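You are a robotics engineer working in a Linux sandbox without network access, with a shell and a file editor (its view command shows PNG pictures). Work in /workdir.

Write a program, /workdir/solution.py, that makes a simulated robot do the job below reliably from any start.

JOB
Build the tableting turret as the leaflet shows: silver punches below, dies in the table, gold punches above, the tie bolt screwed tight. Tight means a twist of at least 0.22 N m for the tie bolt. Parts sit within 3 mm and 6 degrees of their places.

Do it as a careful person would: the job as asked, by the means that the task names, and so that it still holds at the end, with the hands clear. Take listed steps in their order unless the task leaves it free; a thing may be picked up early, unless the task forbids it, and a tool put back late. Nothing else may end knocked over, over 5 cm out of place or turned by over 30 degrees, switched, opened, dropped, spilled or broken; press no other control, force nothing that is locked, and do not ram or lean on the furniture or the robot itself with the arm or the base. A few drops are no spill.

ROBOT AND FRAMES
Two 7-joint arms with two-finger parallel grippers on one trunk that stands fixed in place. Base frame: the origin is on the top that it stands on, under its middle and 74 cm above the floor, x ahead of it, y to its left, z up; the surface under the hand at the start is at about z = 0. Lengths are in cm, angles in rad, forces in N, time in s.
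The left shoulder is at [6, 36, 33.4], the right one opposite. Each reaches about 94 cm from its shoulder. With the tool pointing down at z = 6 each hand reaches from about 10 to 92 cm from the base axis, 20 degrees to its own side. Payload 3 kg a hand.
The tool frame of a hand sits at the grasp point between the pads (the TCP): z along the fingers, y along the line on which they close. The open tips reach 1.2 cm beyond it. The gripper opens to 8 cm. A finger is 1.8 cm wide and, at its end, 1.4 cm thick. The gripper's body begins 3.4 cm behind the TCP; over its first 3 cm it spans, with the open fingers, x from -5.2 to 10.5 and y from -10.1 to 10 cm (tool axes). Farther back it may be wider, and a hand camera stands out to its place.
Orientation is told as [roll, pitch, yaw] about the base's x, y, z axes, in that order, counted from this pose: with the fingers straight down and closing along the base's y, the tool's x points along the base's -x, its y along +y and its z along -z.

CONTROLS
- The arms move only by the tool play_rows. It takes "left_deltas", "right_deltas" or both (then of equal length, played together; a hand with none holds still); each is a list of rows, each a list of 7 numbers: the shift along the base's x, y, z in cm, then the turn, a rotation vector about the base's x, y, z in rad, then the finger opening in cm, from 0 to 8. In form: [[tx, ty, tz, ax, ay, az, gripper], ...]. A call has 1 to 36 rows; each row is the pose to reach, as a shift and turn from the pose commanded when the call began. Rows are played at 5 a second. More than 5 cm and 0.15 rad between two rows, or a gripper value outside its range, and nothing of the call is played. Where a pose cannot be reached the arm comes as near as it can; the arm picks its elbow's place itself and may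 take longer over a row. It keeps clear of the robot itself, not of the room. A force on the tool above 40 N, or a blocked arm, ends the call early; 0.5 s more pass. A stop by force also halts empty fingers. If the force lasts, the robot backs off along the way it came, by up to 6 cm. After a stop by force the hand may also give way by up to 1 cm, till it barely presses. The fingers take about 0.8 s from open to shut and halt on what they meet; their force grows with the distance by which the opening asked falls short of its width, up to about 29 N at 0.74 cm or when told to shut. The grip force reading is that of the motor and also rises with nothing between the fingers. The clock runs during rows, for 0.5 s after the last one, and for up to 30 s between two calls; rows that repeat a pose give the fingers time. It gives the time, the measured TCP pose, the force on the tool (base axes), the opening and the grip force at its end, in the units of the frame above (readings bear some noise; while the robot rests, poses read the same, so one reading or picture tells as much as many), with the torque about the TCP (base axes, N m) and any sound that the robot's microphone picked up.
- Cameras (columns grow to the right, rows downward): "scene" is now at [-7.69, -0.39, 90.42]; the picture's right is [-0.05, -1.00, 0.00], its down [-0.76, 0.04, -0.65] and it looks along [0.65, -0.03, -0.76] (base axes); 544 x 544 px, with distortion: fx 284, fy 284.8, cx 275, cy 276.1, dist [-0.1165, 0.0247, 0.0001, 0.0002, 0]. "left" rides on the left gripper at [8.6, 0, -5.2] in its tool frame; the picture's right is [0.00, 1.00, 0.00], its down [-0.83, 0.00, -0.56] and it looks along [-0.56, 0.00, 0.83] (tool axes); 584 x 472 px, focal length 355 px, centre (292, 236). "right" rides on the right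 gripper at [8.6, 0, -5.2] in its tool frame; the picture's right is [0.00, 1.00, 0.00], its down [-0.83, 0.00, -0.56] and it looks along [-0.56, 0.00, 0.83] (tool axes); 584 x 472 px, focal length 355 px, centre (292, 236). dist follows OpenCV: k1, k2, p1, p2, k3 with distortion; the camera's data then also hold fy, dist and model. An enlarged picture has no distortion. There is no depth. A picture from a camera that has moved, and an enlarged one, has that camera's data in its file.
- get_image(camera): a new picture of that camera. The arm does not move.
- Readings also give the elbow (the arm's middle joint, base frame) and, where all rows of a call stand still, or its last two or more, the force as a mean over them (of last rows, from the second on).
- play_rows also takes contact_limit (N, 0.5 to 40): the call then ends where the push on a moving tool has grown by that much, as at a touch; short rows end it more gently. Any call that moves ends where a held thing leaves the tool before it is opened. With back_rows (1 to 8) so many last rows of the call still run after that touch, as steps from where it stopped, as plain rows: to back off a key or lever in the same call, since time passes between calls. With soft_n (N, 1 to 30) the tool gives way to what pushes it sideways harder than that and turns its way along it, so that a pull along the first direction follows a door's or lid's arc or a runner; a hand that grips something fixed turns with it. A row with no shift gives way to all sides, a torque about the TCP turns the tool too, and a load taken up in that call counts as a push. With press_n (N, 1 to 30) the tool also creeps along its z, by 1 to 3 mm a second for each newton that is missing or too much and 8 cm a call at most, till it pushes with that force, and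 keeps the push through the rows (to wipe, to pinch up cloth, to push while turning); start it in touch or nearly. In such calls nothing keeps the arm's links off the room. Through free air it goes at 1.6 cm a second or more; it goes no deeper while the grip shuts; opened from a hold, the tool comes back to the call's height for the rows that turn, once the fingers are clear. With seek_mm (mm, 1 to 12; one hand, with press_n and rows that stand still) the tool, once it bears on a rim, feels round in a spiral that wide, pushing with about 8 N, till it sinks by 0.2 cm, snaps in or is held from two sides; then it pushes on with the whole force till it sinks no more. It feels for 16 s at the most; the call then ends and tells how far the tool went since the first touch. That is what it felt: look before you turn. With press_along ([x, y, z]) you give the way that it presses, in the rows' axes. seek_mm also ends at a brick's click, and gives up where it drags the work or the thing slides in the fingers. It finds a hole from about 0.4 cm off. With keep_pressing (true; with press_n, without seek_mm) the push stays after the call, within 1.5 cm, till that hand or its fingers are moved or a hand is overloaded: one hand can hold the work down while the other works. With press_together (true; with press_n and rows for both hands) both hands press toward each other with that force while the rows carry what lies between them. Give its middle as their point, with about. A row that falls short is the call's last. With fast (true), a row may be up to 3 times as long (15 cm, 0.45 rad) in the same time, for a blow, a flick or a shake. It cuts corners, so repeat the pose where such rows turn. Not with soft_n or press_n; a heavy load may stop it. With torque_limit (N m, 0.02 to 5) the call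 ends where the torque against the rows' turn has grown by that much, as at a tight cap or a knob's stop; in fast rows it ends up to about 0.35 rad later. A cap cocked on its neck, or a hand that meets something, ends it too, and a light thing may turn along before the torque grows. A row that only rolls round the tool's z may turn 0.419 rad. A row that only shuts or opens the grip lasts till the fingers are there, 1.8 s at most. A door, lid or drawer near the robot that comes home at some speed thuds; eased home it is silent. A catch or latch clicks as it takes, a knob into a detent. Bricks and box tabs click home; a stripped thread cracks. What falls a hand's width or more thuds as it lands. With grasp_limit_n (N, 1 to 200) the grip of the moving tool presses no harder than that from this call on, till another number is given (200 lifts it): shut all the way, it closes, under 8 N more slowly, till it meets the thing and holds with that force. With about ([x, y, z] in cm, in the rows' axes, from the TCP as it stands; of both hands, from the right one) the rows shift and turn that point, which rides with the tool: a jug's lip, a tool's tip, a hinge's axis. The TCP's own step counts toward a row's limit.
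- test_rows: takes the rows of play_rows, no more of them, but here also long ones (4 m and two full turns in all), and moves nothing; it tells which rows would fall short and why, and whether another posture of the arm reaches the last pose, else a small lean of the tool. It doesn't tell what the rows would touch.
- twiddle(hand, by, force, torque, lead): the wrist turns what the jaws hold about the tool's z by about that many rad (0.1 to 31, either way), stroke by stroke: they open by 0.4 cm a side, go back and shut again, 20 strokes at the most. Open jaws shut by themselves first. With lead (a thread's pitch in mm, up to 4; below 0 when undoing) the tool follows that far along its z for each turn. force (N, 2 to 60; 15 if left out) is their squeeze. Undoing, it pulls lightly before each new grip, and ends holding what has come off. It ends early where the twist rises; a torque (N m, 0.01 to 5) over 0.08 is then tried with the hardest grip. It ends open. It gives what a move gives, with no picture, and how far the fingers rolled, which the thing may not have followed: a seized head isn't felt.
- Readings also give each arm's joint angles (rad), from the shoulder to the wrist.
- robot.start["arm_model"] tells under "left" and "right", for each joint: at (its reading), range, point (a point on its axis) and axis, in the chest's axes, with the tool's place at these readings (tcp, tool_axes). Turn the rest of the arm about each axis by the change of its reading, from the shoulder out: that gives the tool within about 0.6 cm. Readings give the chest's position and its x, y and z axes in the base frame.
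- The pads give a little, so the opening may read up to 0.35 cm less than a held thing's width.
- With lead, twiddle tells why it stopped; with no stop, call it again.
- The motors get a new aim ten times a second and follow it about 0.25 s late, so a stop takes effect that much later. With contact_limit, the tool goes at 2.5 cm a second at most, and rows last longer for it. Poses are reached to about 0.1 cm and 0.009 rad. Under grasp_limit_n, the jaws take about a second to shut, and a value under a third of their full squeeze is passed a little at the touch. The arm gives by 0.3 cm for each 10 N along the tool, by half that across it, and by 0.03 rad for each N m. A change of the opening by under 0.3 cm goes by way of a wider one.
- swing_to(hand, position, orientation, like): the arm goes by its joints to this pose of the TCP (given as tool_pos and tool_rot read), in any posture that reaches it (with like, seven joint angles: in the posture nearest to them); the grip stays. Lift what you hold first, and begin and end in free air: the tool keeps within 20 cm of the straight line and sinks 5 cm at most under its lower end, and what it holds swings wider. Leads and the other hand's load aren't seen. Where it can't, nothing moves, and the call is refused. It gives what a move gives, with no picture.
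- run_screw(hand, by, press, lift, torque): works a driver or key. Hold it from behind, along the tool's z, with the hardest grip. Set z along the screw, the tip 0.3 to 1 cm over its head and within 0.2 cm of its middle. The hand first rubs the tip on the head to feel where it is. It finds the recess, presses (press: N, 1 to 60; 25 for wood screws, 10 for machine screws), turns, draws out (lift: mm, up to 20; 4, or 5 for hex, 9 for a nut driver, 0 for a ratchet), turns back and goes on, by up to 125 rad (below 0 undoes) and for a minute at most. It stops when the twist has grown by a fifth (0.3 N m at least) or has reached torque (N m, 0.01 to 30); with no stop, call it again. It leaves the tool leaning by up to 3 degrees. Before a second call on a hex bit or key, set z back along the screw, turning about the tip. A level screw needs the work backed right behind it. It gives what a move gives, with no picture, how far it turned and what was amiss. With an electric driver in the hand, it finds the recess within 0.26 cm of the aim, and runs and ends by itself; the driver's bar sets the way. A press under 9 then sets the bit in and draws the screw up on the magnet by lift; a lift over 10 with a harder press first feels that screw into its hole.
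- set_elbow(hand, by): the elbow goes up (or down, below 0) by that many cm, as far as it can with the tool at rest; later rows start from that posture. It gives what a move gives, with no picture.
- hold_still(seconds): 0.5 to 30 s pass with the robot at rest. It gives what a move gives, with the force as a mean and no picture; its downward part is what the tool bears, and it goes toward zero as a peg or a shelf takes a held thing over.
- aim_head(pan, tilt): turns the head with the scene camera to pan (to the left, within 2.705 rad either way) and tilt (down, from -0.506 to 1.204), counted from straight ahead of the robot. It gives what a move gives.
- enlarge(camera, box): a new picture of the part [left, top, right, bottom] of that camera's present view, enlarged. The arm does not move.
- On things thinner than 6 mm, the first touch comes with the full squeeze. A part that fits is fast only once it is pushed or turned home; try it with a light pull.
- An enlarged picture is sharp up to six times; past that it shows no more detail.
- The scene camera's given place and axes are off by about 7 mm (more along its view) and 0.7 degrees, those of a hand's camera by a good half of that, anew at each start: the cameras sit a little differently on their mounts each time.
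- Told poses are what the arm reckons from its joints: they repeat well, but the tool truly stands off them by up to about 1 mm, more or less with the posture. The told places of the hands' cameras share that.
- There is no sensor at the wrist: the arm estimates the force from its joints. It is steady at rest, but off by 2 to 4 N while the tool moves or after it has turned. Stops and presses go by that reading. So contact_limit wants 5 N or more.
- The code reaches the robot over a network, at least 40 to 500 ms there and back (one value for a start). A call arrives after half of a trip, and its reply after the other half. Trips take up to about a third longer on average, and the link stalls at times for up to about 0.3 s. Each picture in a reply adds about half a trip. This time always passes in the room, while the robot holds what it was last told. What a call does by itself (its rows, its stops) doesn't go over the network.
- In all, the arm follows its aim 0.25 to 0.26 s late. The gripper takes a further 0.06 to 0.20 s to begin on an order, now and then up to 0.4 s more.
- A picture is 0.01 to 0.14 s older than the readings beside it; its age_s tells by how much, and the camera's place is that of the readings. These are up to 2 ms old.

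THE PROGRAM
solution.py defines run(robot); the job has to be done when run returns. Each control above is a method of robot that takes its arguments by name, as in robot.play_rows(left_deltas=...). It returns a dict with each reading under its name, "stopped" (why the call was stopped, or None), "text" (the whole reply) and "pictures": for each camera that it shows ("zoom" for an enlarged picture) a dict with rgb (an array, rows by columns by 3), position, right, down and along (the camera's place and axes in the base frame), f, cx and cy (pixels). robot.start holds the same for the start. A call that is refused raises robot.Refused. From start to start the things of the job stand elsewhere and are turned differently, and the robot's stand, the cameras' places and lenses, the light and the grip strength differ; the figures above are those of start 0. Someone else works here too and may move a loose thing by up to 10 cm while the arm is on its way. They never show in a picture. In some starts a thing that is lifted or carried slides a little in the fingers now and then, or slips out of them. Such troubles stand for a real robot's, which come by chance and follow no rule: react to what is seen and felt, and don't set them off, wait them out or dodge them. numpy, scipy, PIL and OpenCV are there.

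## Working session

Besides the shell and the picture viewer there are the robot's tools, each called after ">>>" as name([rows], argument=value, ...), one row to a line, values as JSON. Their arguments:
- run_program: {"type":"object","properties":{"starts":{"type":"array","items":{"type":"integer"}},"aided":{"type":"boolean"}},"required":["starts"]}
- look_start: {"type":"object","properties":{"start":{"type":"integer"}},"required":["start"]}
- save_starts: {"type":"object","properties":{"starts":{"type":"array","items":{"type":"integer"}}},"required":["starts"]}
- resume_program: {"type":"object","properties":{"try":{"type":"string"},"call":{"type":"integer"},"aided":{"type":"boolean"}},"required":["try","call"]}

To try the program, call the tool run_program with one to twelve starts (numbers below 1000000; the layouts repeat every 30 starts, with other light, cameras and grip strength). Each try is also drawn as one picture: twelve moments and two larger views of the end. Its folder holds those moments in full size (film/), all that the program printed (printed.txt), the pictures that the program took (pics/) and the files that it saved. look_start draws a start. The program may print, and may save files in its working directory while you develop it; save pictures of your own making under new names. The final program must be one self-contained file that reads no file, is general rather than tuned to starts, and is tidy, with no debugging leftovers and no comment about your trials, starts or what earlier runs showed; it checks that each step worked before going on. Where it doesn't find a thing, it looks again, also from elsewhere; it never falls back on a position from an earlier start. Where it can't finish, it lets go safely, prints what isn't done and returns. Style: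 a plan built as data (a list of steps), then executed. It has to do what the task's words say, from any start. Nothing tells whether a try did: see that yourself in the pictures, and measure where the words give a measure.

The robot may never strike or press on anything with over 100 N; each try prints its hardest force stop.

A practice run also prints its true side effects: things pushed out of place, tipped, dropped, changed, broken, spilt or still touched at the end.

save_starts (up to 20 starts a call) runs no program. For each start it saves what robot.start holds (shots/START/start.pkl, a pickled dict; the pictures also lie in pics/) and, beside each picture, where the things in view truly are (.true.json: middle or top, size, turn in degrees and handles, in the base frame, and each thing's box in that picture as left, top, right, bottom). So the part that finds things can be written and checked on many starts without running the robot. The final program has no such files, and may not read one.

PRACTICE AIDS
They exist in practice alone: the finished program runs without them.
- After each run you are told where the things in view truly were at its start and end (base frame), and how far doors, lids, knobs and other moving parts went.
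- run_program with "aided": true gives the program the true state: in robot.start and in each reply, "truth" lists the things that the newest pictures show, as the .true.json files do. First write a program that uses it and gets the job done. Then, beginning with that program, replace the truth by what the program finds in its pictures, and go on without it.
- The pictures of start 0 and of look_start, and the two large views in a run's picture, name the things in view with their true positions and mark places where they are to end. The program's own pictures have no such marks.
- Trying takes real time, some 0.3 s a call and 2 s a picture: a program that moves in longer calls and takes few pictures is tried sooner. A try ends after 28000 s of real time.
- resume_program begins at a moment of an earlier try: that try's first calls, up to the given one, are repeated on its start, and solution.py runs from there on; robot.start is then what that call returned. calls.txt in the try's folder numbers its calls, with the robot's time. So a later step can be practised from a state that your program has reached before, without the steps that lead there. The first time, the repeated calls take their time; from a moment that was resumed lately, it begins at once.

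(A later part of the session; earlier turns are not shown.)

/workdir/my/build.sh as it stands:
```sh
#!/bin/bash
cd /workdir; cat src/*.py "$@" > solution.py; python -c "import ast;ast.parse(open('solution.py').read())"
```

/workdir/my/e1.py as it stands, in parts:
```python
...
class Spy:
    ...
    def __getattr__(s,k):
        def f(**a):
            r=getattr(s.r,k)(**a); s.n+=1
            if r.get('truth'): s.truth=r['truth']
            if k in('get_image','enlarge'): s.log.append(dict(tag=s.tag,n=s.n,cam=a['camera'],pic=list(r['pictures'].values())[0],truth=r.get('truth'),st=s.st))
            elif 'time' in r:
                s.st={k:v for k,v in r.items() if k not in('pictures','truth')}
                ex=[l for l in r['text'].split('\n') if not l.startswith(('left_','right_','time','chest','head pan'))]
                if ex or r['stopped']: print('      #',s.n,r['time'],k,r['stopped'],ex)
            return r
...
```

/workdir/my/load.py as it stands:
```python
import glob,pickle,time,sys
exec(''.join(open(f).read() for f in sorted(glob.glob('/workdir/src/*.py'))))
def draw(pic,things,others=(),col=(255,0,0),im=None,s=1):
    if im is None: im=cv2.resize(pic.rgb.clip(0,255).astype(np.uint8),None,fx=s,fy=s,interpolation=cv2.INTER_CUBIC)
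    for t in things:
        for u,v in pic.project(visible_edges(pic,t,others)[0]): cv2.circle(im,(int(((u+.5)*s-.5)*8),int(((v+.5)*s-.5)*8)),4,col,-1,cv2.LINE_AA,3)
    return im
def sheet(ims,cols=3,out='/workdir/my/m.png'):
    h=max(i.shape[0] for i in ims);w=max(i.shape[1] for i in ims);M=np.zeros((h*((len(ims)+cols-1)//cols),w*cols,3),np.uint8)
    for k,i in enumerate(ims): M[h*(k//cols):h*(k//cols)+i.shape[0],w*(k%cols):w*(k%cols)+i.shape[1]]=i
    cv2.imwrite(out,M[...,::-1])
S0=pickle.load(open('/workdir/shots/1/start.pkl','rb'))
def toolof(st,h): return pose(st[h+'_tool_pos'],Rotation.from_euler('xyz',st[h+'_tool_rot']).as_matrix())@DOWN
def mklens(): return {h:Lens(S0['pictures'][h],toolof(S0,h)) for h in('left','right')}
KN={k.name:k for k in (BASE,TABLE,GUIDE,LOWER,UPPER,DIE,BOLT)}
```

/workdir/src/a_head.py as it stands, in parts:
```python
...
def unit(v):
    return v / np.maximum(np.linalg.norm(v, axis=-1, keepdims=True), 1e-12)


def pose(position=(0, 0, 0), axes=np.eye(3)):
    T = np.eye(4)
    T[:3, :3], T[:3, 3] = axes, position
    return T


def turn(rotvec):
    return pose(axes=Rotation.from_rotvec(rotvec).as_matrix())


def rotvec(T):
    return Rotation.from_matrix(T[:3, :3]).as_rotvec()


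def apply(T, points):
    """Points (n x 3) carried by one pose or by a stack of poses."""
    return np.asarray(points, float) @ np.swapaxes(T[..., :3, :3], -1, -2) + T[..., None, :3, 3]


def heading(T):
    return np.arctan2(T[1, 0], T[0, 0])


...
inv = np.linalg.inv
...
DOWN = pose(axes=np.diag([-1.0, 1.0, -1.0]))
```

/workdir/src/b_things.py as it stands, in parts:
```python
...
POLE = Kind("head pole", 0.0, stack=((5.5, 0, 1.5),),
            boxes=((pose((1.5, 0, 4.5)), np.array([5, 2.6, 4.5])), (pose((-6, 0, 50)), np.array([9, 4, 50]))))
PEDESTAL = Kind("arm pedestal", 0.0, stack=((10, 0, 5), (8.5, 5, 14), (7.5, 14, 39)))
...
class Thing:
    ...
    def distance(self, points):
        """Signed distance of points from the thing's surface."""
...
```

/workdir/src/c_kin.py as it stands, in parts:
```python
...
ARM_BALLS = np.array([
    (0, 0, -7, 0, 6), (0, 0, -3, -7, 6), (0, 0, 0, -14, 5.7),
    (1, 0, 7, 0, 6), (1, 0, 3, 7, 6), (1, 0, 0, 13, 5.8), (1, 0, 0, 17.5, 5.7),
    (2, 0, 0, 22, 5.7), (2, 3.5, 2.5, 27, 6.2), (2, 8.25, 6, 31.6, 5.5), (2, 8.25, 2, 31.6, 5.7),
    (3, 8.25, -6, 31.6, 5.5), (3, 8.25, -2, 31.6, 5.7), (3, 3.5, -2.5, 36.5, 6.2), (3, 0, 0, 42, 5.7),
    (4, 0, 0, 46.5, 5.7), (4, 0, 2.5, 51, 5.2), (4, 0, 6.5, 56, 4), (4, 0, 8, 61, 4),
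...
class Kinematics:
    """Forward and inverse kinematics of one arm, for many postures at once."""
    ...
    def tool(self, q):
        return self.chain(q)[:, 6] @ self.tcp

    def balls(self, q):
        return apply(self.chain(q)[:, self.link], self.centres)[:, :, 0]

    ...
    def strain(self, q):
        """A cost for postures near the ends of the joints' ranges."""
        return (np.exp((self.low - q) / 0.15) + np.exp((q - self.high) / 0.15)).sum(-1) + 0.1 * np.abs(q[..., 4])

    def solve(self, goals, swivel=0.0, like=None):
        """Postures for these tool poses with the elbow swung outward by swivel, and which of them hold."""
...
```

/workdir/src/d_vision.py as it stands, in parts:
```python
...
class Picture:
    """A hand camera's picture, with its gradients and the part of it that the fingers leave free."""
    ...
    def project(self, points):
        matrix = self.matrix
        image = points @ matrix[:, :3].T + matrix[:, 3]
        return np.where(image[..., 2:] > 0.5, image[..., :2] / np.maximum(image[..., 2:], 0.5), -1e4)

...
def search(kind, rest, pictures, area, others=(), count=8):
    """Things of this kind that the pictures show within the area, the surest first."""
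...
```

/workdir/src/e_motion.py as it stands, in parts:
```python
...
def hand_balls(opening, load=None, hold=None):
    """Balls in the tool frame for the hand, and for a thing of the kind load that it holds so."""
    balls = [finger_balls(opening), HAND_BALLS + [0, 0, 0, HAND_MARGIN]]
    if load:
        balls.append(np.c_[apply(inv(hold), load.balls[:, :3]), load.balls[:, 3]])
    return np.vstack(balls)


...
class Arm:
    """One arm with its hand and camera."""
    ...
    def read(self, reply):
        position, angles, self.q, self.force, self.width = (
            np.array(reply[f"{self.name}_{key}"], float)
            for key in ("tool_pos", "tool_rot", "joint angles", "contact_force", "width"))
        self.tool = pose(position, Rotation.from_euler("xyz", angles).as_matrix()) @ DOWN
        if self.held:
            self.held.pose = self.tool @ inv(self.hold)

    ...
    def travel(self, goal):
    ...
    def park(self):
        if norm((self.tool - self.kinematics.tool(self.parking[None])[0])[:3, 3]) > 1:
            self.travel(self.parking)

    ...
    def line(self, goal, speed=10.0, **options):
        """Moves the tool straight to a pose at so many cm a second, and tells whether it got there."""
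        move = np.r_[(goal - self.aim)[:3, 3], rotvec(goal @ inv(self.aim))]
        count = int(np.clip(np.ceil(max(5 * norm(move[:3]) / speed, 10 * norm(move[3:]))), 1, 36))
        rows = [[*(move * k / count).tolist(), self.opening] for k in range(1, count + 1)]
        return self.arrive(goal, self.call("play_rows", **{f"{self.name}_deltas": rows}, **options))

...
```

>>> run_program(starts=[1], aided=true)

```text
start 1: the program crashed; ended at 271 s after 160 calls; force stops 0; side effects: none; picture: runs/009_start1/film.png
truly, at the start (base frame, cm): turret base middle [25.5, 3.0, 6.6], turned -90.0 degrees; die table middle [16.1, 18.7, 3.9], turned -91.0 degrees; punch guide middle [24.9, -18.3, 2.2], turned -100.0 degrees; lower punch middle [41.5, 34.3, 7.5], turned -87.0 degrees; ring die middle [40.2, 2.8, 1.1], turned 176.0 degrees; upper punch middle [45.9, -5.3, 7.5], turned -102.0 degrees; lower punch middle [41.8, 28.8, 7.5], turned -87.0 degrees; ring die middle [25.1, 34.6, 1.5], turned 137.0 degrees; upper punch middle [44.7, -10.7, 7.5], turned -102.0 degrees; lower punch middle [42.1, 23.3, 7.5], turned -87.0 degrees; ring die middle [28.4, 14.2, 1.1], turned 115.0 degrees; upper punch middle [43.5, -16.1, 7.5], turned -102.0 degrees; lower punch middle [42.5, 17.9, 7.5], turned -87.0 degrees; ring die middle [35.8, 42.3, 1.1], turned 82.0 degrees; upper punch middle [42.3, -21.4, 7.5], turned -102.0 degrees; tie bolt middle [31.5, -40.8, 1.2], turned 117.0 degrees
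truly, at the end (base frame, cm): turret base middle [25.5, 3.0, 6.6], turned -90.0 degrees; die table middle [25.5, 3.0, 16.3], turned 0.0 degrees; punch guide middle [24.9, -18.3, 2.2], turned -100.0 degrees; lower punch middle [25.5, -0.8, 7.9], turned -135.0 degrees; ring die middle [25.5, -0.8, 14.3], turned 58.0 degrees; upper punch middle [45.9, -5.3, 7.5], turned -102.0 degrees; lower punch middle [29.2, 3.0, 7.9], turned 32.0 degrees; ring die middle [29.3, 3.0, 14.3], turned -164.0 degrees; upper punch middle [44.7, -10.7, 7.5], turned -102.0 degrees; lower punch middle [25.5, 6.8, 7.9], turned -58.0 degrees; ring die middle [28.4, 14.2, 1.1], turned 115.0 degrees; upper punch middle [43.5, -16.1, 7.5], turned -102.0 degrees; lower punch middle [21.7, 3.0, 7.9], turned 31.0 degrees; ring die middle [35.8, 42.3, 1.1], turned 82.0 degrees; upper punch middle [42.3, -21.4, 7.5], turned -102.0 degrees; tie bolt middle [31.5, -40.8, 1.2], turned 117.0 degrees
08] [25.47, 2.98, 16.37] -90.2 ([25.5, 3.0, 16.3], 0.0, 0, [12.4, 20.1])
   held 0.98 [-0.11, 0.03, 0.04] [-0.013, 0.015, -0.0] [29.24, 2.86, 20.59] -149.7 ([29.2, 2.8, 20.6], -164.0, 0, [19.5, 21.7])
      # 151 255.9 play_rows None ["right joints allow a turn about the tool's z of: [4.712, -0.873]"]
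   151 255.9 entry [29.31, 2.98, 18.58] err [-0.04, -0.01, -0.03] [0.0, -0.004, 0.002] F [-0.8, 0.6, 1.6] w 2.89 26.4
      # 152 257.8 play_rows None ["right joints allow a turn about the tool's z of: [4.712, -0.873]"]
   152 257.8 in [29.31, 2.98, 15.86] err [0.01, 0.02, 1.51] [0.0, -0.004, 0.002] F [0.4, -1.2, -3.5] w 2.89 26.0
      # 153 259.0 play_rows None ["right joints allow a turn about the tool's z of: [4.712, -0.873]"]
   153 259.0 down [29.31, 2.98, 15.86] err [0.0, -0.01, 1.06] [0.0, -0.004, 0.002] F [-0.1, 0.2, -0.5] w 2.89 26.1
      # 154 260.3 play_rows None ["right joints allow a turn about the tool's z of: [4.712, -0.873]"]
   154 260.3 open [29.31, 2.98, 15.86] err [0.01, -0.01, 1.08] [0.0, -0.004, 0.002] F [0.0, -0.2, 0.2] w 4.4 0.2
      # 155 261.9 play_rows None ["right joints allow a turn about the tool's z of: [4.712, -0.873]"]
   155 261.9 back [30.34, 3.57, 23.86] err [-0.0, -0.01, 0.04] [0.0, -0.004, 0.002] F [0.0, -0.6, -0.7] w 4.4 0.0
   RESULT [29.27, 2.96, 14.33] ([29.3, 3.0, 14.3], -164.0, 0, [13.2, 15.4]) ([25.5, 3.0, 6.6], -90.0, 0, [0.0, 13.1])
ring die
   left 3.4 2 11
Traceback (most recent call last):
  File "solution.py", line 955, in run
    for t,s in zip(P[DIE],STATIONS): install(t,pose(s+13.22*Z),table,2.22,3)
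                                     ~~~~~~~^^^^^^^^^^^^^^^^^^^^^^^^^^^^^^^^
  File "solution.py", line 921, in install
    a.travel(q[0]); a.fingers(h.opening); R.tag='pre '+k.name
    ~~~~~~~~^^^^^^
  File "solution.py", line 758, in travel
    self.swing(posture)
    ~~~~~~~~~~^^^^^^^^^
  File "solution.py", line 739, in swing
    return self.swing(goal)
           ~~~~~~~~~~^^^^^^
  File "solution.py", line 739, in swing
    return self.swing(goal)
           ~~~~~~~~~~^^^^^^
  File "solution.py", line 744, in swing
    raise Trouble(f"the {self.name} arm would not swing there: {refusal}") from None
<run_path>.Trouble: the left arm would not swing there: it found no way there; nothing moved
```

```bash
cd /workdir; grep -v "None \[\"[a-z]* joints allow[^\"]*\"\]" runs/009_start1/printed.txt | grep -v "^      [a-z]" | cut -c1-200 | grep -v " near \| back \| at " | head -120
```

```text
   4 8.5 cal [41.98, 26.07, 24.0] err [-0.01, 0.01, -0.01] [0.004, -0.001, 0.002] F [3.0, 0.9, 0.7] w 7.99 0.1
   6 12.1 cal [41.97, 26.07, 40.0] err [0.04, -0.02, 0.03] [0.001, -0.002, -0.005] F [-0.8, -0.5, -0.4] w 7.99 0.0
   8 14.2 cal [41.97, 26.07, 24.0] err [0.01, 0.04, -0.02] [0.002, -0.001, -0.004] F [-0.5, -0.7, 0.2] w 7.99 0.2
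   10 17.8 cal [41.98, 26.08, 24.0] err [0.01, 0.0, -0.05] [0.001, 0.002, -0.002] F [-2.4, -0.8, -0.1] w 7.99 0.0
   12 21.4 cal [41.98, 26.07, 24.0] err [0.01, -0.01, -0.0] [-0.002, 0.0, 0.001] F [-3.0, -1.1, 0.1] w 7.99 0.0
   17 32.3 cal [43.5, -16.1, 24.0] err [0.01, -0.01, -0.04] [0.004, -0.004, 0.004] F [-1.2, 1.3, -0.3] w 7.99 0.1
   19 36.0 cal [43.5, -16.1, 40.0] err [0.01, -0.05, 0.1] [0.004, -0.003, 0.002] F [1.9, -0.4, 2.4] w 7.99 0.0
   21 38.0 cal [43.5, -16.1, 24.0] err [0.05, -0.02, -0.05] [0.001, 0.003, 0.0] F [1.5, -1.3, 0.8] w 7.99 0.0
   23 41.7 cal [43.5, -16.1, 24.0] err [0.02, 0.03, -0.04] [-0.001, 0.003, -0.004] F [3.7, -2.2, 3.4] w 7.99 0.1
   25 45.4 cal [43.5, -16.1, 24.0] err [-0.01, -0.01, -0.03] [-0.001, -0.004, -0.002] F [1.7, -2.7, 3.2] w 7.99 0.1
left [-0.12, 0.1, 0.17, -0.56, 0.31, 0.6, 0.56]
right [0.28, 0.12, 0.35, -0.22, -0.17, 0.19, 0.0]
lower punch
   left 0.61 0 3
   seen 0.7 [41.34, 34.22, 7.47] -87.0 ([41.5, 34.3, 7.5], -87.0, 0, [0.8, 14.1])
   34 61.1 shut [41.34, 34.22, 13.3] err [0.0, 0.02, 0.02] [0.004, -0.001, 0.0] F [1.6, -1.1, -1.0] w 1.07 26.4
   off [-0.01, -0.01, -0.0]
   35 62.5 lift [41.34, 34.22, 16.8] err [0.0, 0.05, 0.06] [0.003, 0.003, 0.0] F [0.0, -0.3, -3.8] w 1.07 26.4
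   put 0.15 21
   38 68.1 hover [25.42, -0.87, 20.1] err [-0.05, 0.01, -0.03] [-0.002, 0.003, -0.001] F [-1.4, -0.2, -3.3] w 1.07 25.5
   anchor 0.97 [0.02, -0.07, 0.0] [25.46, 2.86, 6.57] -90.0 ([25.5, 3.0, 6.6], -90.0, 0, [0.0, 13.1])
   held 0.87 [-0.31, -0.03, -0.0] [-0.005, -0.004, 0.0] [25.35, -0.87, 14.24] -135.3 ([25.4, -1.0, 14.2], -135.0, 0, [7.6, 20.9])
   40 70.1 entry [25.46, -0.94, 16.6] err [-0.02, 0.01, -0.01] [-0.002, 0.002, -0.004] F [-1.8, -1.9, -3.8] w 1.07 25.5
   41 72.2 in [25.46, -0.94, 13.7] err [0.01, 0.06, 1.71] [-0.002, 0.0, -0.004] F [-0.2, 1.4, -0.9] w 1.07 25.7
      # 42 74.3 play_rows stopped in row 6 (left hand): the force on the tool changed by as much as was asked; the commanded pose now lies on the row's line, as far along as the tool got ["left joints
   42 74.3 down [25.46, -0.94, 13.7] err [0.03, -0.02, 0.04] [-0.002, 0.002, -0.004] F [0.9, 0.6, -3.3] w 1.07 25.5
   43 75.9 open [25.46, -0.94, 13.7] err [0.03, -0.02, 0.04] [-0.002, 0.002, -0.004] F [0.5, 0.9, -1.2] w 2.37 0.1
   RESULT [25.46, -0.94, 7.87] ([25.5, -0.8, 7.9], -135.0, 0, [1.2, 14.5]) ([25.5, 3.0, 6.6], -90.0, 0, [0.0, 13.1])
lower punch
   right 0.45 0 10
   seen 0.98 [41.68, 28.76, 7.47] -87.0 ([41.8, 28.8, 7.5], -87.0, 0, [0.8, 14.1])
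   54 95.5 shut [41.68, 28.76, 13.3] err [-0.02, -0.0, 0.03] [-0.003, -0.001, 0.003] F [-0.4, 1.0, -0.2] w 1.07 25.8
   off [-0.01, -0.02, 0.0]
   55 96.9 lift [41.68, 28.76, 16.8] err [0.03, 0.01, 0.04] [-0.003, -0.001, 0.003] F [-0.1, 0.2, -5.4] w 1.07 25.9
   put 0.08 8
   59 105.9 hover [29.26, 2.86, 20.1] err [-0.01, 0.05, -0.04] [-0.003, -0.002, -0.003] F [2.2, -0.8, -3.6] w 1.07 25.8
   anchor 0.96 [-0.13, 0.06, -0.05] [25.33, 2.93, 6.52] -90.0 ([25.5, 3.0, 6.6], -90.0, 0, [0.0, 13.1])
   held 0.86 [0.57, 0.06, -0.0] [0.004, -0.009, 0.0] [29.26, 2.89, 14.23] 29.8 ([29.1, 2.9, 14.2], 31.0, 0, [7.5, 20.9])
   61 108.0 entry [29.13, 2.93, 16.6] err [-0.0, 0.07, 0.03] [-0.003, -0.002, -0.005] F [1.4, -0.3, -3.3] w 1.07 25.6
   62 110.1 in [29.13, 2.93, 13.7] err [-0.03, 0.06, 1.69] [-0.003, -0.003, -0.005] F [0.6, 0.2, -2.1] w 1.07 26.1
      # 63 112.1 play_rows stopped in row 6 (right hand): the force on the tool changed by as much as was asked; the commanded pose now lies on the row's line, as far along as the tool got ["right joi
   63 112.1 down [29.13, 2.93, 13.7] err [-0.0, 0.12, 0.04] [-0.003, -0.003, -0.005] F [-1.7, -0.2, -1.3] w 1.07 26.3
   64 113.5 open [29.13, 2.93, 13.7] err [-0.0, 0.01, 0.07] [-0.003, -0.003, -0.005] F [-1.1, 0.4, 1.5] w 2.37 0.0
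   RESULT [29.13, 2.93, 7.87] ([29.2, 3.0, 7.9], 32.0, 0, [1.2, 14.5]) ([25.5, 3.0, 6.6], -90.0, 0, [0.0, 13.1])
lower punch
   right 0.1 0 10
   seen 1.0 [42.0, 23.28, 7.47] -87.0 ([42.1, 23.3, 7.5], -87.0, 0, [0.8, 14.1])
   72 126.2 shut [42.0, 23.28, 13.3] err [-0.0, 0.05, -0.02] [0.0, 0.002, -0.004] F [1.7, 0.3, 0.8] w 1.07 25.8
   off [0.04, -0.02, -0.0]
   73 127.6 lift [42.0, 23.28, 16.8] err [-0.02, 0.05, -0.01] [0.0, 0.003, -0.004] F [0.2, 1.9, -2.2] w 1.07 25.8
   put 0.06 2
   74 130.0 hover [25.33, 6.73, 20.1] err [-0.03, 0.03, 0.04] [0.003, -0.004, -0.001] F [1.4, 0.3, -0.9] w 1.07 25.9
   anchor 0.97 [0.06, 0.0, -0.08] [25.39, 2.93, 6.49] -90.2 ([25.5, 3.0, 6.6], -90.0, 0, [0.0, 13.1])
   held 0.96 [-0.03, 0.08, -0.0] [-0.002, 0.001, -0.0] [25.32, 6.78, 14.31] -60.1 ([25.3, 6.8, 14.3], -59.0, 0, [7.6, 20.9])
   76 132.1 entry [25.4, 6.73, 16.6] err [-0.0, 0.03, -0.04] [0.002, -0.004, 0.002] F [0.9, 0.9, -1.0] w 1.07 26.2
   77 134.1 in [25.4, 6.73, 13.7] err [-0.03, 0.02, 1.68] [0.003, -0.004, 0.002] F [-0.9, 0.0, -2.9] w 1.07 26.1
      # 78 136.1 play_rows stopped in row 6 (right hand): the force on the tool changed by as much as was asked; the commanded pose now lies on the row's line, as far along as the tool got ["right joi
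   78 136.1 down [25.4, 6.73, 13.7] err [0.02, 0.05, -0.02] [0.003, -0.004, 0.002] F [1.4, -2.3, -1.2] w 1.07 25.7
   79 137.5 open [25.4, 6.73, 13.7] err [0.02, 0.05, -0.02] [0.003, -0.004, 0.002] F [1.7, -2.2, 1.0] w 2.37 0.1
   RESULT [25.4, 6.73, 7.87] ([25.5, 6.8, 7.9], -58.0, 0, [1.2, 14.5]) ([25.5, 3.0, 6.6], -90.0, 0, [0.0, 13.1])
lower punch
   right 0.33 0 10
   seen 0.98 [42.35, 17.78, 7.47] -87.0 ([42.5, 17.9, 7.5], -87.0, 0, [0.8, 14.1])
   87 148.4 shut [42.35, 17.78, 13.3] err [0.04, 0.04, 0.02] [0.001, -0.003, -0.001] F [-3.0, 1.1, 1.2] w 1.07 26.0
   off [0.05, 0.02, -0.0]
   88 149.8 lift [42.35, 17.78, 16.8] err [-0.02, -0.01, -0.07] [-0.001, -0.002, -0.001] F [-0.8, 0.8, -3.6] w 1.07 25.7
   put 0.31 8
   90 155.2 hover [21.59, 2.95, 20.1] err [-0.01, 0.07, -0.02] [-0.003, 0.0, -0.002] F [-0.1, -1.8, -0.9] w 1.07 25.9
   anchor 0.98 [0.02, -0.01, -0.05] [25.41, 2.92, 6.52] -90.1 ([25.5, 3.0, 6.6], -90.0, 0, [0.0, 13.1])
   held 0.87 [-0.13, 0.1, -0.0] [-0.002, -0.002, 0.0] [21.58, 3.0, 14.25] 29.7 ([21.6, 3.0, 14.2], 30.0, 0, [7.6, 20.9])
   92 157.2 entry [21.61, 2.93, 16.6] err [-0.01, 0.01, -0.04] [-0.003, 0.0, -0.004] F [-2.0, -0.4, -2.6] w 1.07 26.4
   93 159.2 in [21.61, 2.93, 13.7] err [0.01, 0.09, 1.72] [-0.003, 0.0, -0.004] F [1.3, 0.4, -1.7] w 1.07 25.7
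      # 94 161.2 play_rows stopped in row 6 (right hand): the force on the tool changed by as much as was asked; the commanded pose now lies on the row's line, as far along as the tool got ["right joi
   94 161.2 down [21.61, 2.93, 13.7] err [0.02, 0.1, 0.04] [-0.003, 0.0, -0.004] F [-0.1, -0.2, -2.1] w 1.07 26.0
   95 163.0 open [21.61, 2.93, 13.7] err [0.02, 0.1, 0.04] [-0.003, 0.0, -0.004] F [-0.2, -0.8, 0.0] w 2.37 0.0
   RESULT [21.61, 2.93, 7.87] ([21.7, 3.0, 7.9], 31.0, 0, [1.2, 14.5]) ([25.5, 3.0, 6.6], -90.0, 0, [0.0, 13.1])
die table
   right 0.95 4 16
   seen 0.98 [16.05, 18.7, 3.85] -91.2 ([16.1, 18.7, 3.9], -91.0, 0, [0.0, 7.7])
   104 176.0 shut [16.05, 18.7, 5.69] err [0.03, -0.06, 0.04] [0.001, 0.002, 0.003] F [2.6, 0.1, -1.0] w 2.96 26.5
   off [-0.06, -0.04, 0.02]
   105 177.3 lift [16.05, 18.7, 8.69] err [-0.02, -0.02, -0.01] [0.0, 0.0, 0.003] F [0.1, 2.0, -9.7] w 2.96 26.3
   put 0.07 6
   109 184.3 hover [25.44, 2.98, 24.37] err [0.0, -0.04, 0.04] [0.001, 0.003, 0.003] F [-0.8, 3.2, -8.2] w 2.96 26.1
   anchor 0.28 [-0.01, -0.05, -0.1] [25.4, 2.87, 6.47] -90.5 ([25.5, 3.0, 6.6], -90.0, 0, [0.0, 13.1])
   held 0.72 [0.15, -0.01, 0.04] [0.022, -0.017, 0.001] [25.4, 2.89, 22.53] 0.1 ([25.4, 2.9, 22.5], 1.0, 0, [18.6, 26.4])
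   111 186.3 entry [25.44, 2.98, 20.87] err [0.01, -0.08, 0.01] [0.001, 0.003, 0.005] F [0.9, 2.7, -8.0] w 2.96 25.6
   112 188.3 in [25.44, 2.98, 18.17] err [0.04, -0.04, 1.53] [0.003, 0.004, 0.002] F [0.3, 0.4, -4.2] w 2.96 25.8
      # 113 190.4 play_rows stopped in row 6 (right hand): the force on the tool changed by as much as was asked; the commanded pose now lies on the row's line, as far along as the tool got ["right jo
   113 190.4 down [25.44, 2.98, 18.17] err [0.04, 0.04, -0.06] [-0.001, 0.0, 0.002] F [1.9, 1.0, -9.3] w 2.96 25.8
   114 191.8 open [25.44, 2.98, 18.17] err [0.02, -0.08, -0.03] [-0.001, 0.0, 0.002] F [0.7, -0.3, -3.1] w 4.37 0.0
   RESULT [25.41, 2.92, 16.29] ([25.5, 3.0, 16.3], 1.0, 0, [12.4, 20.1]) ([25.5, 3.0, 6.6], -90.0, 0, [0.0, 13.1])
ring die
   left 1.43 1 17
   seen 0.94 [40.18, 2.57, 1.11] 162.6 ([40.2, 2.8, 1.1], 176.0, 0, [0.0, 2.2])
   124 210.1 shut [40.18, 2.57, 2.64] err [-0.02, 0.01, -0.02] [0.002, 0.001, -0.0] F [-0.7, 0.4, 0.8] w 2.92 25.9
   off [0.0, -0.03, -0.0]
   125 211.4 lift [40.18, 2.57, 5.64] err [-0.05, -0.05, -0.01] [0.001, 0.002, -0.002] F [-1.0, 0.3, -0.4] w 2.92 26.1
   put 0.45 9
   127 216.1 hover [25.4, -0.88, 22.06] err [-0.0, -0.0, 0.01] [-0.001, -0.001, 0.004] F [-4.0, -0.5, -0.8] w 2.92 26.0
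   anchor 0.92 [-0.01, -0.1, 0.13] [25.39, 2.82, 16.42] -89.5 ([25.5, 3.0, 16.3], 1.0, 0, [12.4, 20.1])
   held 0.0 [-0.0, -0.0, 0.0] [-0.0, 0.0, 0.0] [25.4, -0.88, 20.56] 45.1 ([25.5, -1.0, 20.5], 58.0, 0, [19.4, 21.6])
   129 218.1 entry [25.43, -0.98, 18.56] err [0.0, 0.03, 0.0] [0.0, 0.0, -0.002] F [-3.7, -1.5, 0.2] w 2.92 25.6
   130 220.1 in [25.43, -0.98, 15.84] err [-0.03, 0.11, 1.47] [0.004, 0.001, -0.002] F [-1.3, 3.2, -0.9] w 2.92 25.4
   131 221.3 down [25.43, -0.98, 15.84] err [-0.05, 0.12, 1.09] [0.004, 0.001, -0.002] F [0.6, 2.7, 0.2] w 2.92 25.9
   132 222.8 open [25.43, -0.98, 15.84] err [-0.06, 0.02, 1.07] [0.004, 0.001, -0.002] F [-0.2, 0.2, 0.0] w 4.4 0.0
   RESULT [25.43, -0.98, 14.33] ([25.5, -0.8, 14.3], 58.0, 0, [13.2, 15.4]) ([25.5, 3.0, 6.6], -90.0, 0, [0.0, 13.1])
ring die
   right 1.95 2 0
   seen 0.93 [25.14, 34.5, 1.51] 152.2 ([25.1, 34.6, 1.5], 137.0, 0, [0.4, 2.6])
   143 243.6 shut [25.14, 34.5, 3.04] err [0.02, -0.07, 0.0] [-0.002, -0.003, -0.001] F [0.7, 0.1, -0.1] w 2.89 25.3
   off [-0.05, -0.05, 0.01]
   144 244.9 lift [25.14, 34.5, 6.04] err [-0.02, -0.03, 0.05] [-0.002, -0.003, -0.001] F [-0.8, -1.0, 0.7] w 2.89 25.6
   put 0.42 20
   149 253.8 hover [29.23, 2.88, 22.08] err [0.04, -0.0, 0.04] [0.003, -0.004, -0.003] F [-1.5, 0.2, -0.7] w 2.89 25.8
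   anchor 0.99 [0.07, 0.15, 0.08] [25.47, 2.98, 16.37] -90.2 ([25.5, 3.0, 16.3], 0.0, 0, [12.4, 20.1])
   held 0.98 [-0.11, 0.03, 0.04] [-0.013, 0.015, -0.0] [29.24, 2.86, 20.59] -149.7 ([29.2, 2.8, 20.6], -164.0, 0, [19.5, 21.7])
   151 255.9 entry [29.31, 2.98, 18.58] err [-0.04, -0.01, -0.03] [0.0, -0.004, 0.002] F [-0.8, 0.6, 1.6] w 2.89 26.4
   152 257.8 in [29.31, 2.98, 15.86] err [0.01, 0.02, 1.51] [0.0, -0.004, 0.002] F [0.4, -1.2, -3.5] w 2.89 26.0
   153 259.0 down [29.31, 2.98, 15.86] err [0.0, -0.01, 1.06] [0.0, -0.004, 0.002] F [-0.1, 0.2, -0.5] w 2.89 26.1
```

View /workdir/runs/009_start1/film.png

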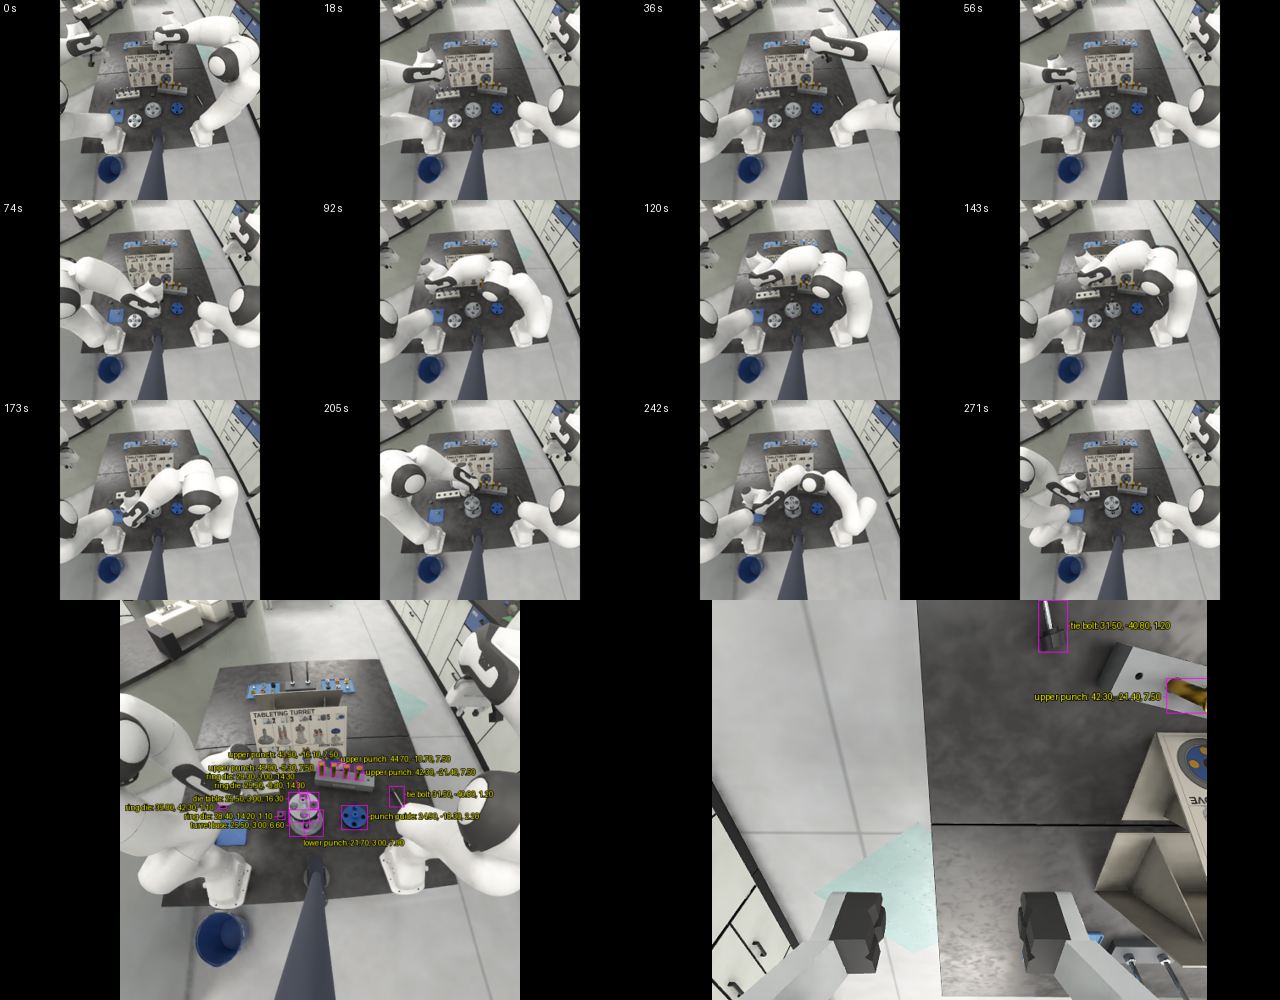

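```bash
cd /workdir; tail -4 runs/009_start1/calls.txt | cut -c1-400; python - <<'E'
exec(open('/workdir/my/load.py').read())
K=Kinematics(S0['arm_model']['left'],S0['chest position'])
for d in (20,24,28,32,36,40):
  for z in (3,10,25):
    q,ok=K.solve([pose([6+d,36,z])@DOWN]);print(d,z,q.round(2),ok,K.strain(q).round(2))
E
```

```text
156 262.1 s get_image
157 267.3 s swing_to
158 269.4 s swing_to
159 271.1 s swing_to
20 3 [[ 0.   -0.58 -0.    2.99 -0.    0.19  0.  ]] [False] [1.01]
20 10 [[ 0.   -1.68 -0.    2.99 -0.    1.37  0.  ]] [False] [2.]
20 25 [[ 0.   -1.36 -0.    2.99 -0.    1.3   0.  ]] [False] [1.12]
24 3 [[ 0.    0.13 -0.    2.99  0.   -0.14  0.  ]] [False] [1.08]
24 10 [[ 0.   -0.55 -0.    2.99 -0.    0.4   0.  ]] [False] [1.]
24 25 [[ 0.   -1.03 -0.    2.99 -0.    1.08  0.  ]] [False] [1.01]
28 3 [[ 0.    0.2  -0.    2.99  0.   -0.09  0.  ]] [False] [1.05]
28 10 [[ 0.   -0.22 -0.    2.99 -0.    0.26  0.  ]] [False] [1.01]
28 25 [[ 0.   -0.8  -0.    2.99 -0.    0.95  0.  ]] [False] [1.]
32 3 [[ 0.    0.24 -0.    2.92  0.   -0.01 -0.  ]] [ True] [0.66]
32 10 [[ 0.   -0.09 -0.    2.97 -0.    0.26  0.  ]] [ True] [0.91]
32 25 [[ 0.   -0.62 -0.    2.88 -0.    0.88  0.  ]] [ True] [0.5]
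36 3 [[ 0.    0.28 -0.    2.8  -0.    0.06  0.  ]] [ True] [0.31]
36 10 [[ 0.   -0.   -0.    2.85 -0.    0.3   0.  ]] [ True] [0.41]
36 25 [[ 0.   -0.47 -0.    2.77 -0.    0.84  0.  ]] [ True] [0.24]
40 3 [[ 0.    0.33 -0.    2.68 -0.    0.13  0.  ]] [ True] [0.14]
40 10 [[ 0.    0.08 -0.    2.73 -0.    0.34  0.  ]] [ True] [0.18]
40 25 [[ 0.   -0.33 -0.    2.65 -0.    0.82  0.  ]] [ True] [0.11]
```

```bash
cd /workdir; sed -n '1,/^def r2/p' my/e1.py > my/spy.py; sed -i "s/if not l.startswith(('left_','right_','time','chest','head pan'))/if not l.startswith(('left_','right_','time','chest','head pan','left joints','right joints'))/" my/spy.py; cat > my/e2.py <<'E'
def run(robot):
    R=Spy(robot); W=[Thing(POLE,pose())]+[Thing(PEDESTAL,pose((6,y,0))) for y in(36,-36)]
    L,Rt=Arm('left',R,W),Arm('right',R,W); L.other,Rt.other=Rt,L; arms=[L,Rt]
    for a in arms: a.line(pose((45-a.tool[2,3])*Z)@a.tool,20)
    L.park(); Rt.travel(Rt.kinematics.solve([pose((45,-10,42))@DOWN])[0][0]); out=[]
    def probe(name,A,B,yaw,tilt=0):
        Rr=turn(yaw*Z)@turn(tilt*Y)@DOWN; w=rotvec(Rr@inv(Rt.aim)).tolist()
        pts=np.linspace(A,B,30)
        rows=[[0,0,0,*(np.array(w)/2),5]]+[[*(p-Rt.aim[:3,3]),*w,5] for p in pts]
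        r=robot.test_rows(right_deltas=np.array(rows).tolist()); out.append((name,pts,Rr,r['text'])); print(name,A,B,yaw,tilt,r['text'][:330])
    for yaw in (0,1.57,-1.57,3.1):
        probe('pole front',[29,0,3],[0,0,3],yaw)
        probe('pole front hi',[29,0,22],[0,0,22],yaw)
        probe('pole left',[29,17,3],[0,17,3],yaw)
        probe('other ped',[35,30,3],[6,30,3],yaw)
        probe('own',[49,-36,5],[20,-36,5],yaw)
        probe('own hi',[49,-36,25],[20,-36,25],yaw)
        probe('other arm',[40,20,10],[40,49,10],yaw)
    probe('own tilt',[49,-36,5],[20,-36,5],0,0.5)
    probe('own tilt',[49,-36,5],[20,-36,5],3.1,-0.3)
    pickle.dump(dict(out=out,q=Rt.q,ql=L.q),open('log.pkl','wb'))
E
my/build.sh my/spy.py my/e2.py
```

```text
(no output)
```

>>> run_program(starts=[1], aided=true)

```text
start 1: the program ran to its end; ended at 14 s after 34 calls; force stops 0; side effects: none; picture: runs/010_start1/film.png
truly, at the start (base frame, cm): turret base middle [25.5, 3.0, 6.6], turned -90.0 degrees; die table middle [16.1, 18.7, 3.9], turned -91.0 degrees; punch guide middle [24.9, -18.3, 2.2], turned -100.0 degrees; lower punch middle [41.5, 34.3, 7.5], turned -87.0 degrees; ring die middle [40.2, 2.8, 1.1], turned 176.0 degrees; upper punch middle [45.9, -5.3, 7.5], turned -102.0 degrees; lower punch middle [41.8, 28.8, 7.5], turned -87.0 degrees; ring die middle [25.1, 34.6, 1.5], turned 137.0 degrees; upper punch middle [44.7, -10.7, 7.5], turned -102.0 degrees; lower punch middle [42.1, 23.3, 7.5], turned -87.0 degrees; ring die middle [28.4, 14.2, 1.1], turned 115.0 degrees; upper punch middle [43.5, -16.1, 7.5], turned -102.0 degrees; lower punch middle [42.5, 17.9, 7.5], turned -87.0 degrees; ring die middle [35.8, 42.3, 1.1], turned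 82.0 degrees; upper punch middle [42.3, -21.4, 7.5], turned -102.0 degrees; tie bolt middle [31.5, -40.8, 1.2], turned 117.0 degrees
truly, at the end (base frame, cm): turret base middle [25.5, 3.0, 6.6], turned -90.0 degrees; die table middle [16.1, 18.7, 3.9], turned -91.0 degrees; punch guide middle [24.9, -18.3, 2.2], turned -100.0 degrees; lower punch middle [41.5, 34.3, 7.5], turned -87.0 degrees; ring die middle [40.2, 2.8, 1.1], turned 176.0 degrees; upper punch middle [45.9, -5.3, 7.5], turned -102.0 degrees; lower punch middle [41.8, 28.8, 7.5], turned -87.0 degrees; ring die middle [25.1, 34.6, 1.5], turned 137.0 degrees; upper punch middle [44.7, -10.7, 7.5], turned -102.0 degrees; lower punch middle [42.1, 23.3, 7.5], turned -87.0 degrees; ring die middle [28.4, 14.2, 1.1], turned 115.0 degrees; upper punch middle [43.5, -16.1, 7.5], turned -102.0 degrees; lower punch middle [42.5, 17.9, 7.5], turned -87.0 degrees; ring die middle [35.8, 42.3, 1.1], turned 82.0 degrees; upper punch middle [42.3, -21.4, 7.5], turned -102.0 degrees; tie bolt middle [31.5, -40.8, 1.2], turned 117.0 degrees
 22, 23, 24, 25, 26, 27, 28, 29, 30, 31 (row 5: the arm would meet the robot's body; short by 0.5 cm and 0.0 rad; no clear posture reaches the last pose from here)
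pole front [29, 0, 3] [0, 0, 3] 3.1 0 right hand would fall short: row 23, 24, 25, 26, 27, 28, 29, 30, 31 (row 23: the arm would meet the robot's body; short by 0.6 cm and 0.0 rad; no clear posture reaches the last pose from here)
pole front hi [29, 0, 22] [0, 0, 22] 3.1 0 right hand would fall short: row 28, 29, 30, 31 (row 28: the arm would meet the robot's body; short by 0.5 cm and 0.0 rad; no clear posture reaches the last pose from here)
pole left [29, 17, 3] [0, 17, 3] 3.1 0 right hand would fall short: row 19, 20, 21, 22, 23, 24, 25, 26, 27, 28, 29, 30, 31 (row 19: the arm would meet the robot's body; short by 0.6 cm and 0.0 rad; no clear posture reaches the last pose from here)
other ped [35, 30, 3] [6, 30, 3] 3.1 0 right hand would fall short: row 17, 18, 19, 20, 21, 22, 23, 24, 25, 26, 27, 28, 29, 30, 31 (row 17: the arm would meet the robot's body; short by 0.6 cm and 0.0 rad; no clear posture reaches the last pose from here)
own [49, -36, 5] [20, -36, 5] 3.1 0 right hand would fall short: row 23, 24, 25, 26, 27, 28, 30, 31 (row 23: the arm would meet the robot's body; short by 1.2 cm and 0.0 rad; no clear posture reaches the last pose from here; it does with the tool turned by [-0.349, 0.384, 0.0] rad about the base axes)
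own hi [49, -36, 25] [20, -36, 25] 3.1 0 right hand would fall short: row 24, 25, 26, 27, 28, 29, 30, 31 (row 24: joint 2, 4 at its end (1 is at the shoulder); short by 0.8 cm and 0.0 rad; no clear posture reaches the last pose from here; it does with the tool turned by [-0.349, 0.384, 0.0] rad about the base axes)
other arm [40, 20, 10] [40, 49, 10] 3.1 0 right hand would fall short: row 20, 21, 22, 23, 24, 25, 26, 27, 28, 29, 30, 31 (row 20: the arm is stretched; short by 0.8 cm and 0.0 rad; no clear posture reaches the last pose from here)
own tilt [49, -36, 5] [20, -36, 5] 0 0.5 right hand would fall short: row 28, 29, 30, 31 (row 28: joint 4 at its end (1 is at the shoulder); short by 1.2 cm and 0.0 rad; no clear posture reaches the last pose from here; it does with the tool turned by [0.0, 0.262, 0.0] rad about the base axes)
own tilt [49, -36, 5] [20, -36, 5] 3.1 -0.3 right hand would fall short: row 25, 26, 27, 28, 29, 30, 31 (row 25: joint 4, 7 at its end (1 is at the shoulder); short by 1.0 cm and 0.0 rad; another posture of the arm reaches the last pose)
```

```bash
cd /workdir; python - <<'E'
exec(open('/workdir/my/load.py').read())
import re
D=pickle.load(open('runs/010_start1/log.pkl','rb'))
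K=Kinematics(S0['arm_model']['right'],S0['chest position']);KL=Kinematics(S0['arm_model']['left'],S0['chest position'])
W=[Thing(POLE,pose())]+[Thing(PEDESTAL,pose((6,y,0))) for y in(36,-36)]
for name,pts,Rr,text in D['out']:
    m=re.search(r'\(row (\d+): ([^;]*); short by ([\d.]+)',text)
    if not m: print(name,'free');continue
    k=int(m[1])-2;p=pts[max(k,0)]-unit(pts[1]-pts[0])*float(m[3]);T=pose(p)@Rr
    q,ok=K.solve([T]);b=hand_balls(5);c=apply(T,b[:,:3]);A=K.balls(q)[0]
    print('%-14s'%name,round(heading(Rr@DOWN),1),k,p.round(1),m[2][-22:],ok,'hand',[round(float((t.distance(c)-b[:,3]).min()),1) for t in W],'arm',[round(float((t.distance(A)-ARM_BALLS[:,4])[8:].min()),1) for t in W],q[0,3].round(2))
E
```

```text
pole front     0.0 16 [13.8  0.   3. ]  meet the robot's body [ True] hand [-2.5, 16.4, 16.4] arm [-1.9, 24.5, 13.5] 2.78
pole front hi  0.0 21 [ 8.6  0.  22. ]  meet the robot's body [ True] hand [-3.9, 17.8, 17.8] arm [-0.8, 23.9, 14.1] 2.8
pole left      0.0 17 [12.9 17.   3. ]  meet the robot's body [ True] hand [5.8, 1.3, 32.9] arm [-2.3, 7.9, 12.3] 2.24
other ped      0.0 10 [26.1 30.   3. ]  meet the robot's body [ True] hand [24.3, 0.6, 48.6] arm [0.7, 3.1, 11.8] 1.59
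own            0.0 22 [ 27.9 -36.    5. ] (1 is at the shoulder) [False] hand [30.1, 55.0, 1.4] arm [20.6, 55.0, 9.6] 2.99
own hi         0.0 21 [ 29. -36.  25.]  meet the robot's body [False] hand [32.0, 57.5, 3.5] arm [20.7, 54.0, 9.0] 2.99
other arm      0.0 18 [40.  37.2 10. ] the arm is stretched [False] hand [39.6, 13.6, 61.3] arm [5.8, 10.1, 13.5] 0.56
pole front     1.6 16 [13.5  0.   3. ]  meet the robot's body [ True] hand [-2.9, 19.2, 15.3] arm [-1.9, 24.5, 13.5] 2.78
pole front hi  1.6 21 [ 8.4  0.  22. ]  meet the robot's body [ True] hand [-5.3, 19.3, 16.4] arm [-0.8, 23.9, 14.1] 2.8
pole left      1.6 28 [ 1.9 17.   3. ]  meet the robot's body [ True] hand [0.9, 2.2, 31.3] arm [-7.6, 7.1, 12.3] 2.25
other ped      1.6 10 [25.4 30.   3. ]  meet the robot's body [ True] hand [22.8, 1.3, 47.0] arm [0.4, 2.8, 11.8] 1.6
own            1.6 22 [ 27.9 -36.    5. ] (1 is at the shoulder) [False] hand [32.6, 57.6, 2.7] arm [20.6, 55.0, 9.6] 2.99
own hi         1.6 21 [ 28.6 -36.   25. ]  meet the robot's body [False] hand [33.0, 59.0, 4.4] arm [20.8, 54.0, 9.1] 2.99
other arm      1.6 18 [40.  37.2 10. ] the arm is stretched [False] hand [39.4, 15.0, 60.2] arm [5.8, 10.1, 13.5] 0.56
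pole front     -1.6 15 [15.  0.  3.]  meet the robot's body [ True] hand [-2.0, 15.7, 19.6] arm [-1.7, 24.8, 13.4] 2.77
pole front hi  -1.6 13 [17.  0. 22.]  meet the robot's body [ True] hand [3.3, 18.2, 21.2] arm [-0.7, 25.5, 14.8] 2.76
pole left      -1.6 0 [30. 17.  3.]  meet the robot's body [ True] hand [17.9, 12.0, 40.8] arm [4.9, 14.6, 12.0] 2.07
other ped      -1.6 0 [42.4 30.   3. ]  meet the robot's body [False] hand [35.8, 16.5, 57.9] arm [7.6, 14.4, 12.3] 1.19
own            -1.6 22 [ 27.9 -36.    5. ] (1 is at the shoulder) [False] hand [29.0, 53.6, 2.7] arm [20.6, 55.0, 9.6] 2.99
own hi         -1.6 19 [ 30.6 -36.   25. ] (1 is at the shoulder) [False] hand [32.4, 56.6, 6.4] arm [20.5, 54.1, 8.7] 2.99
other arm      -1.6 3 [40.  22.5 10. ]  meet the robot's body [False] hand [29.8, 17.8, 51.5] arm [7.2, 15.9, 11.9] 1.69
pole front     3.1 21 [8.6 0.  3. ]  meet the robot's body [ True] hand [-3.7, 15.7, 15.7] arm [-0.8, 23.8, 13.5] 2.8
pole front hi  3.1 26 [ 3.5  0.  22. ]  meet the robot's body [ True] hand [-6.8, 17.9, 17.8] arm [-4.7, 23.9, 14.1] 2.8
pole left      3.1 17 [12.6 17.   3. ]  meet the robot's body [ True] hand [5.4, 1.3, 32.9] arm [-2.6, 7.8, 12.3] 2.24
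other ped      3.1 15 [20.6 30.   3. ]  meet the robot's body [ True] hand [20.6, -0.6, 47.1] arm [-1.2, 1.3, 11.8] 1.66
own            3.1 21 [ 29.2 -36.    5. ]  meet the robot's body [False] hand [31.1, 55.5, 6.2] arm [21.7, 55.2, 9.4] 2.99
own hi         3.1 22 [ 27.8 -36.   25. ] (1 is at the shoulder) [False] hand [31.4, 57.2, 5.0] arm [21.0, 54.0, 9.4] 2.99
other arm      3.1 18 [40.  37.2 10. ] the arm is stretched [False] hand [39.8, 17.2, 61.2] arm [5.8, 10.1, 13.5] 0.56
own tilt       0.0 26 [ 24.2 -36.    5. ] (1 is at the shoulder) [False] hand [29.3, 54.5, 2.4] arm [23.0, 55.2, 9.3] 2.99
own tilt       3.1 23 [ 27. -36.   5.] (1 is at the shoulder) [False] hand [30.7, 55.3, 8.3] arm [22.4, 55.3, 9.4] 2.99
```

```bash
cd /workdir; python - <<'E'
exec(open('/workdir/my/load.py').read())
ims=[]
def wire(im,p,T,half,col):
    c=np.array([(x,y,z) for x in(-1,1) for y in(-1,1) for z in(-1,1)])*half
    for i in range(8):
        for j in range(i):
            if (c[i]!=c[j]).sum()==1:
                for u,v in p.project(apply(T,np.linspace(c[i],c[j],150))): cv2.circle(im,(int(u),int(v)),1,col,-1)
B=((pose((1.5, 0, 4.5)), np.array([5, 2.6, 4.5])), (pose((-3,0,0))@turn(-0.12*Y)@pose((0, 0, 50)), np.array([6, 3.5, 50])))
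for r in('runs/008_start19','runs/008_start24'):
  D=pickle.load(open(r+'/log.pkl','rb'));ln=mklens()
  for e in D['log']:
    if e['tag']=='pole':
        p=Picture(e['pic'],ln[e['cam']],8);im=draw(p,[]);[wire(im,p,T,h,(255,0,0)) for T,h in B];ims.append(im)
sheet(ims,2)
E
```

```text
(no output)
```

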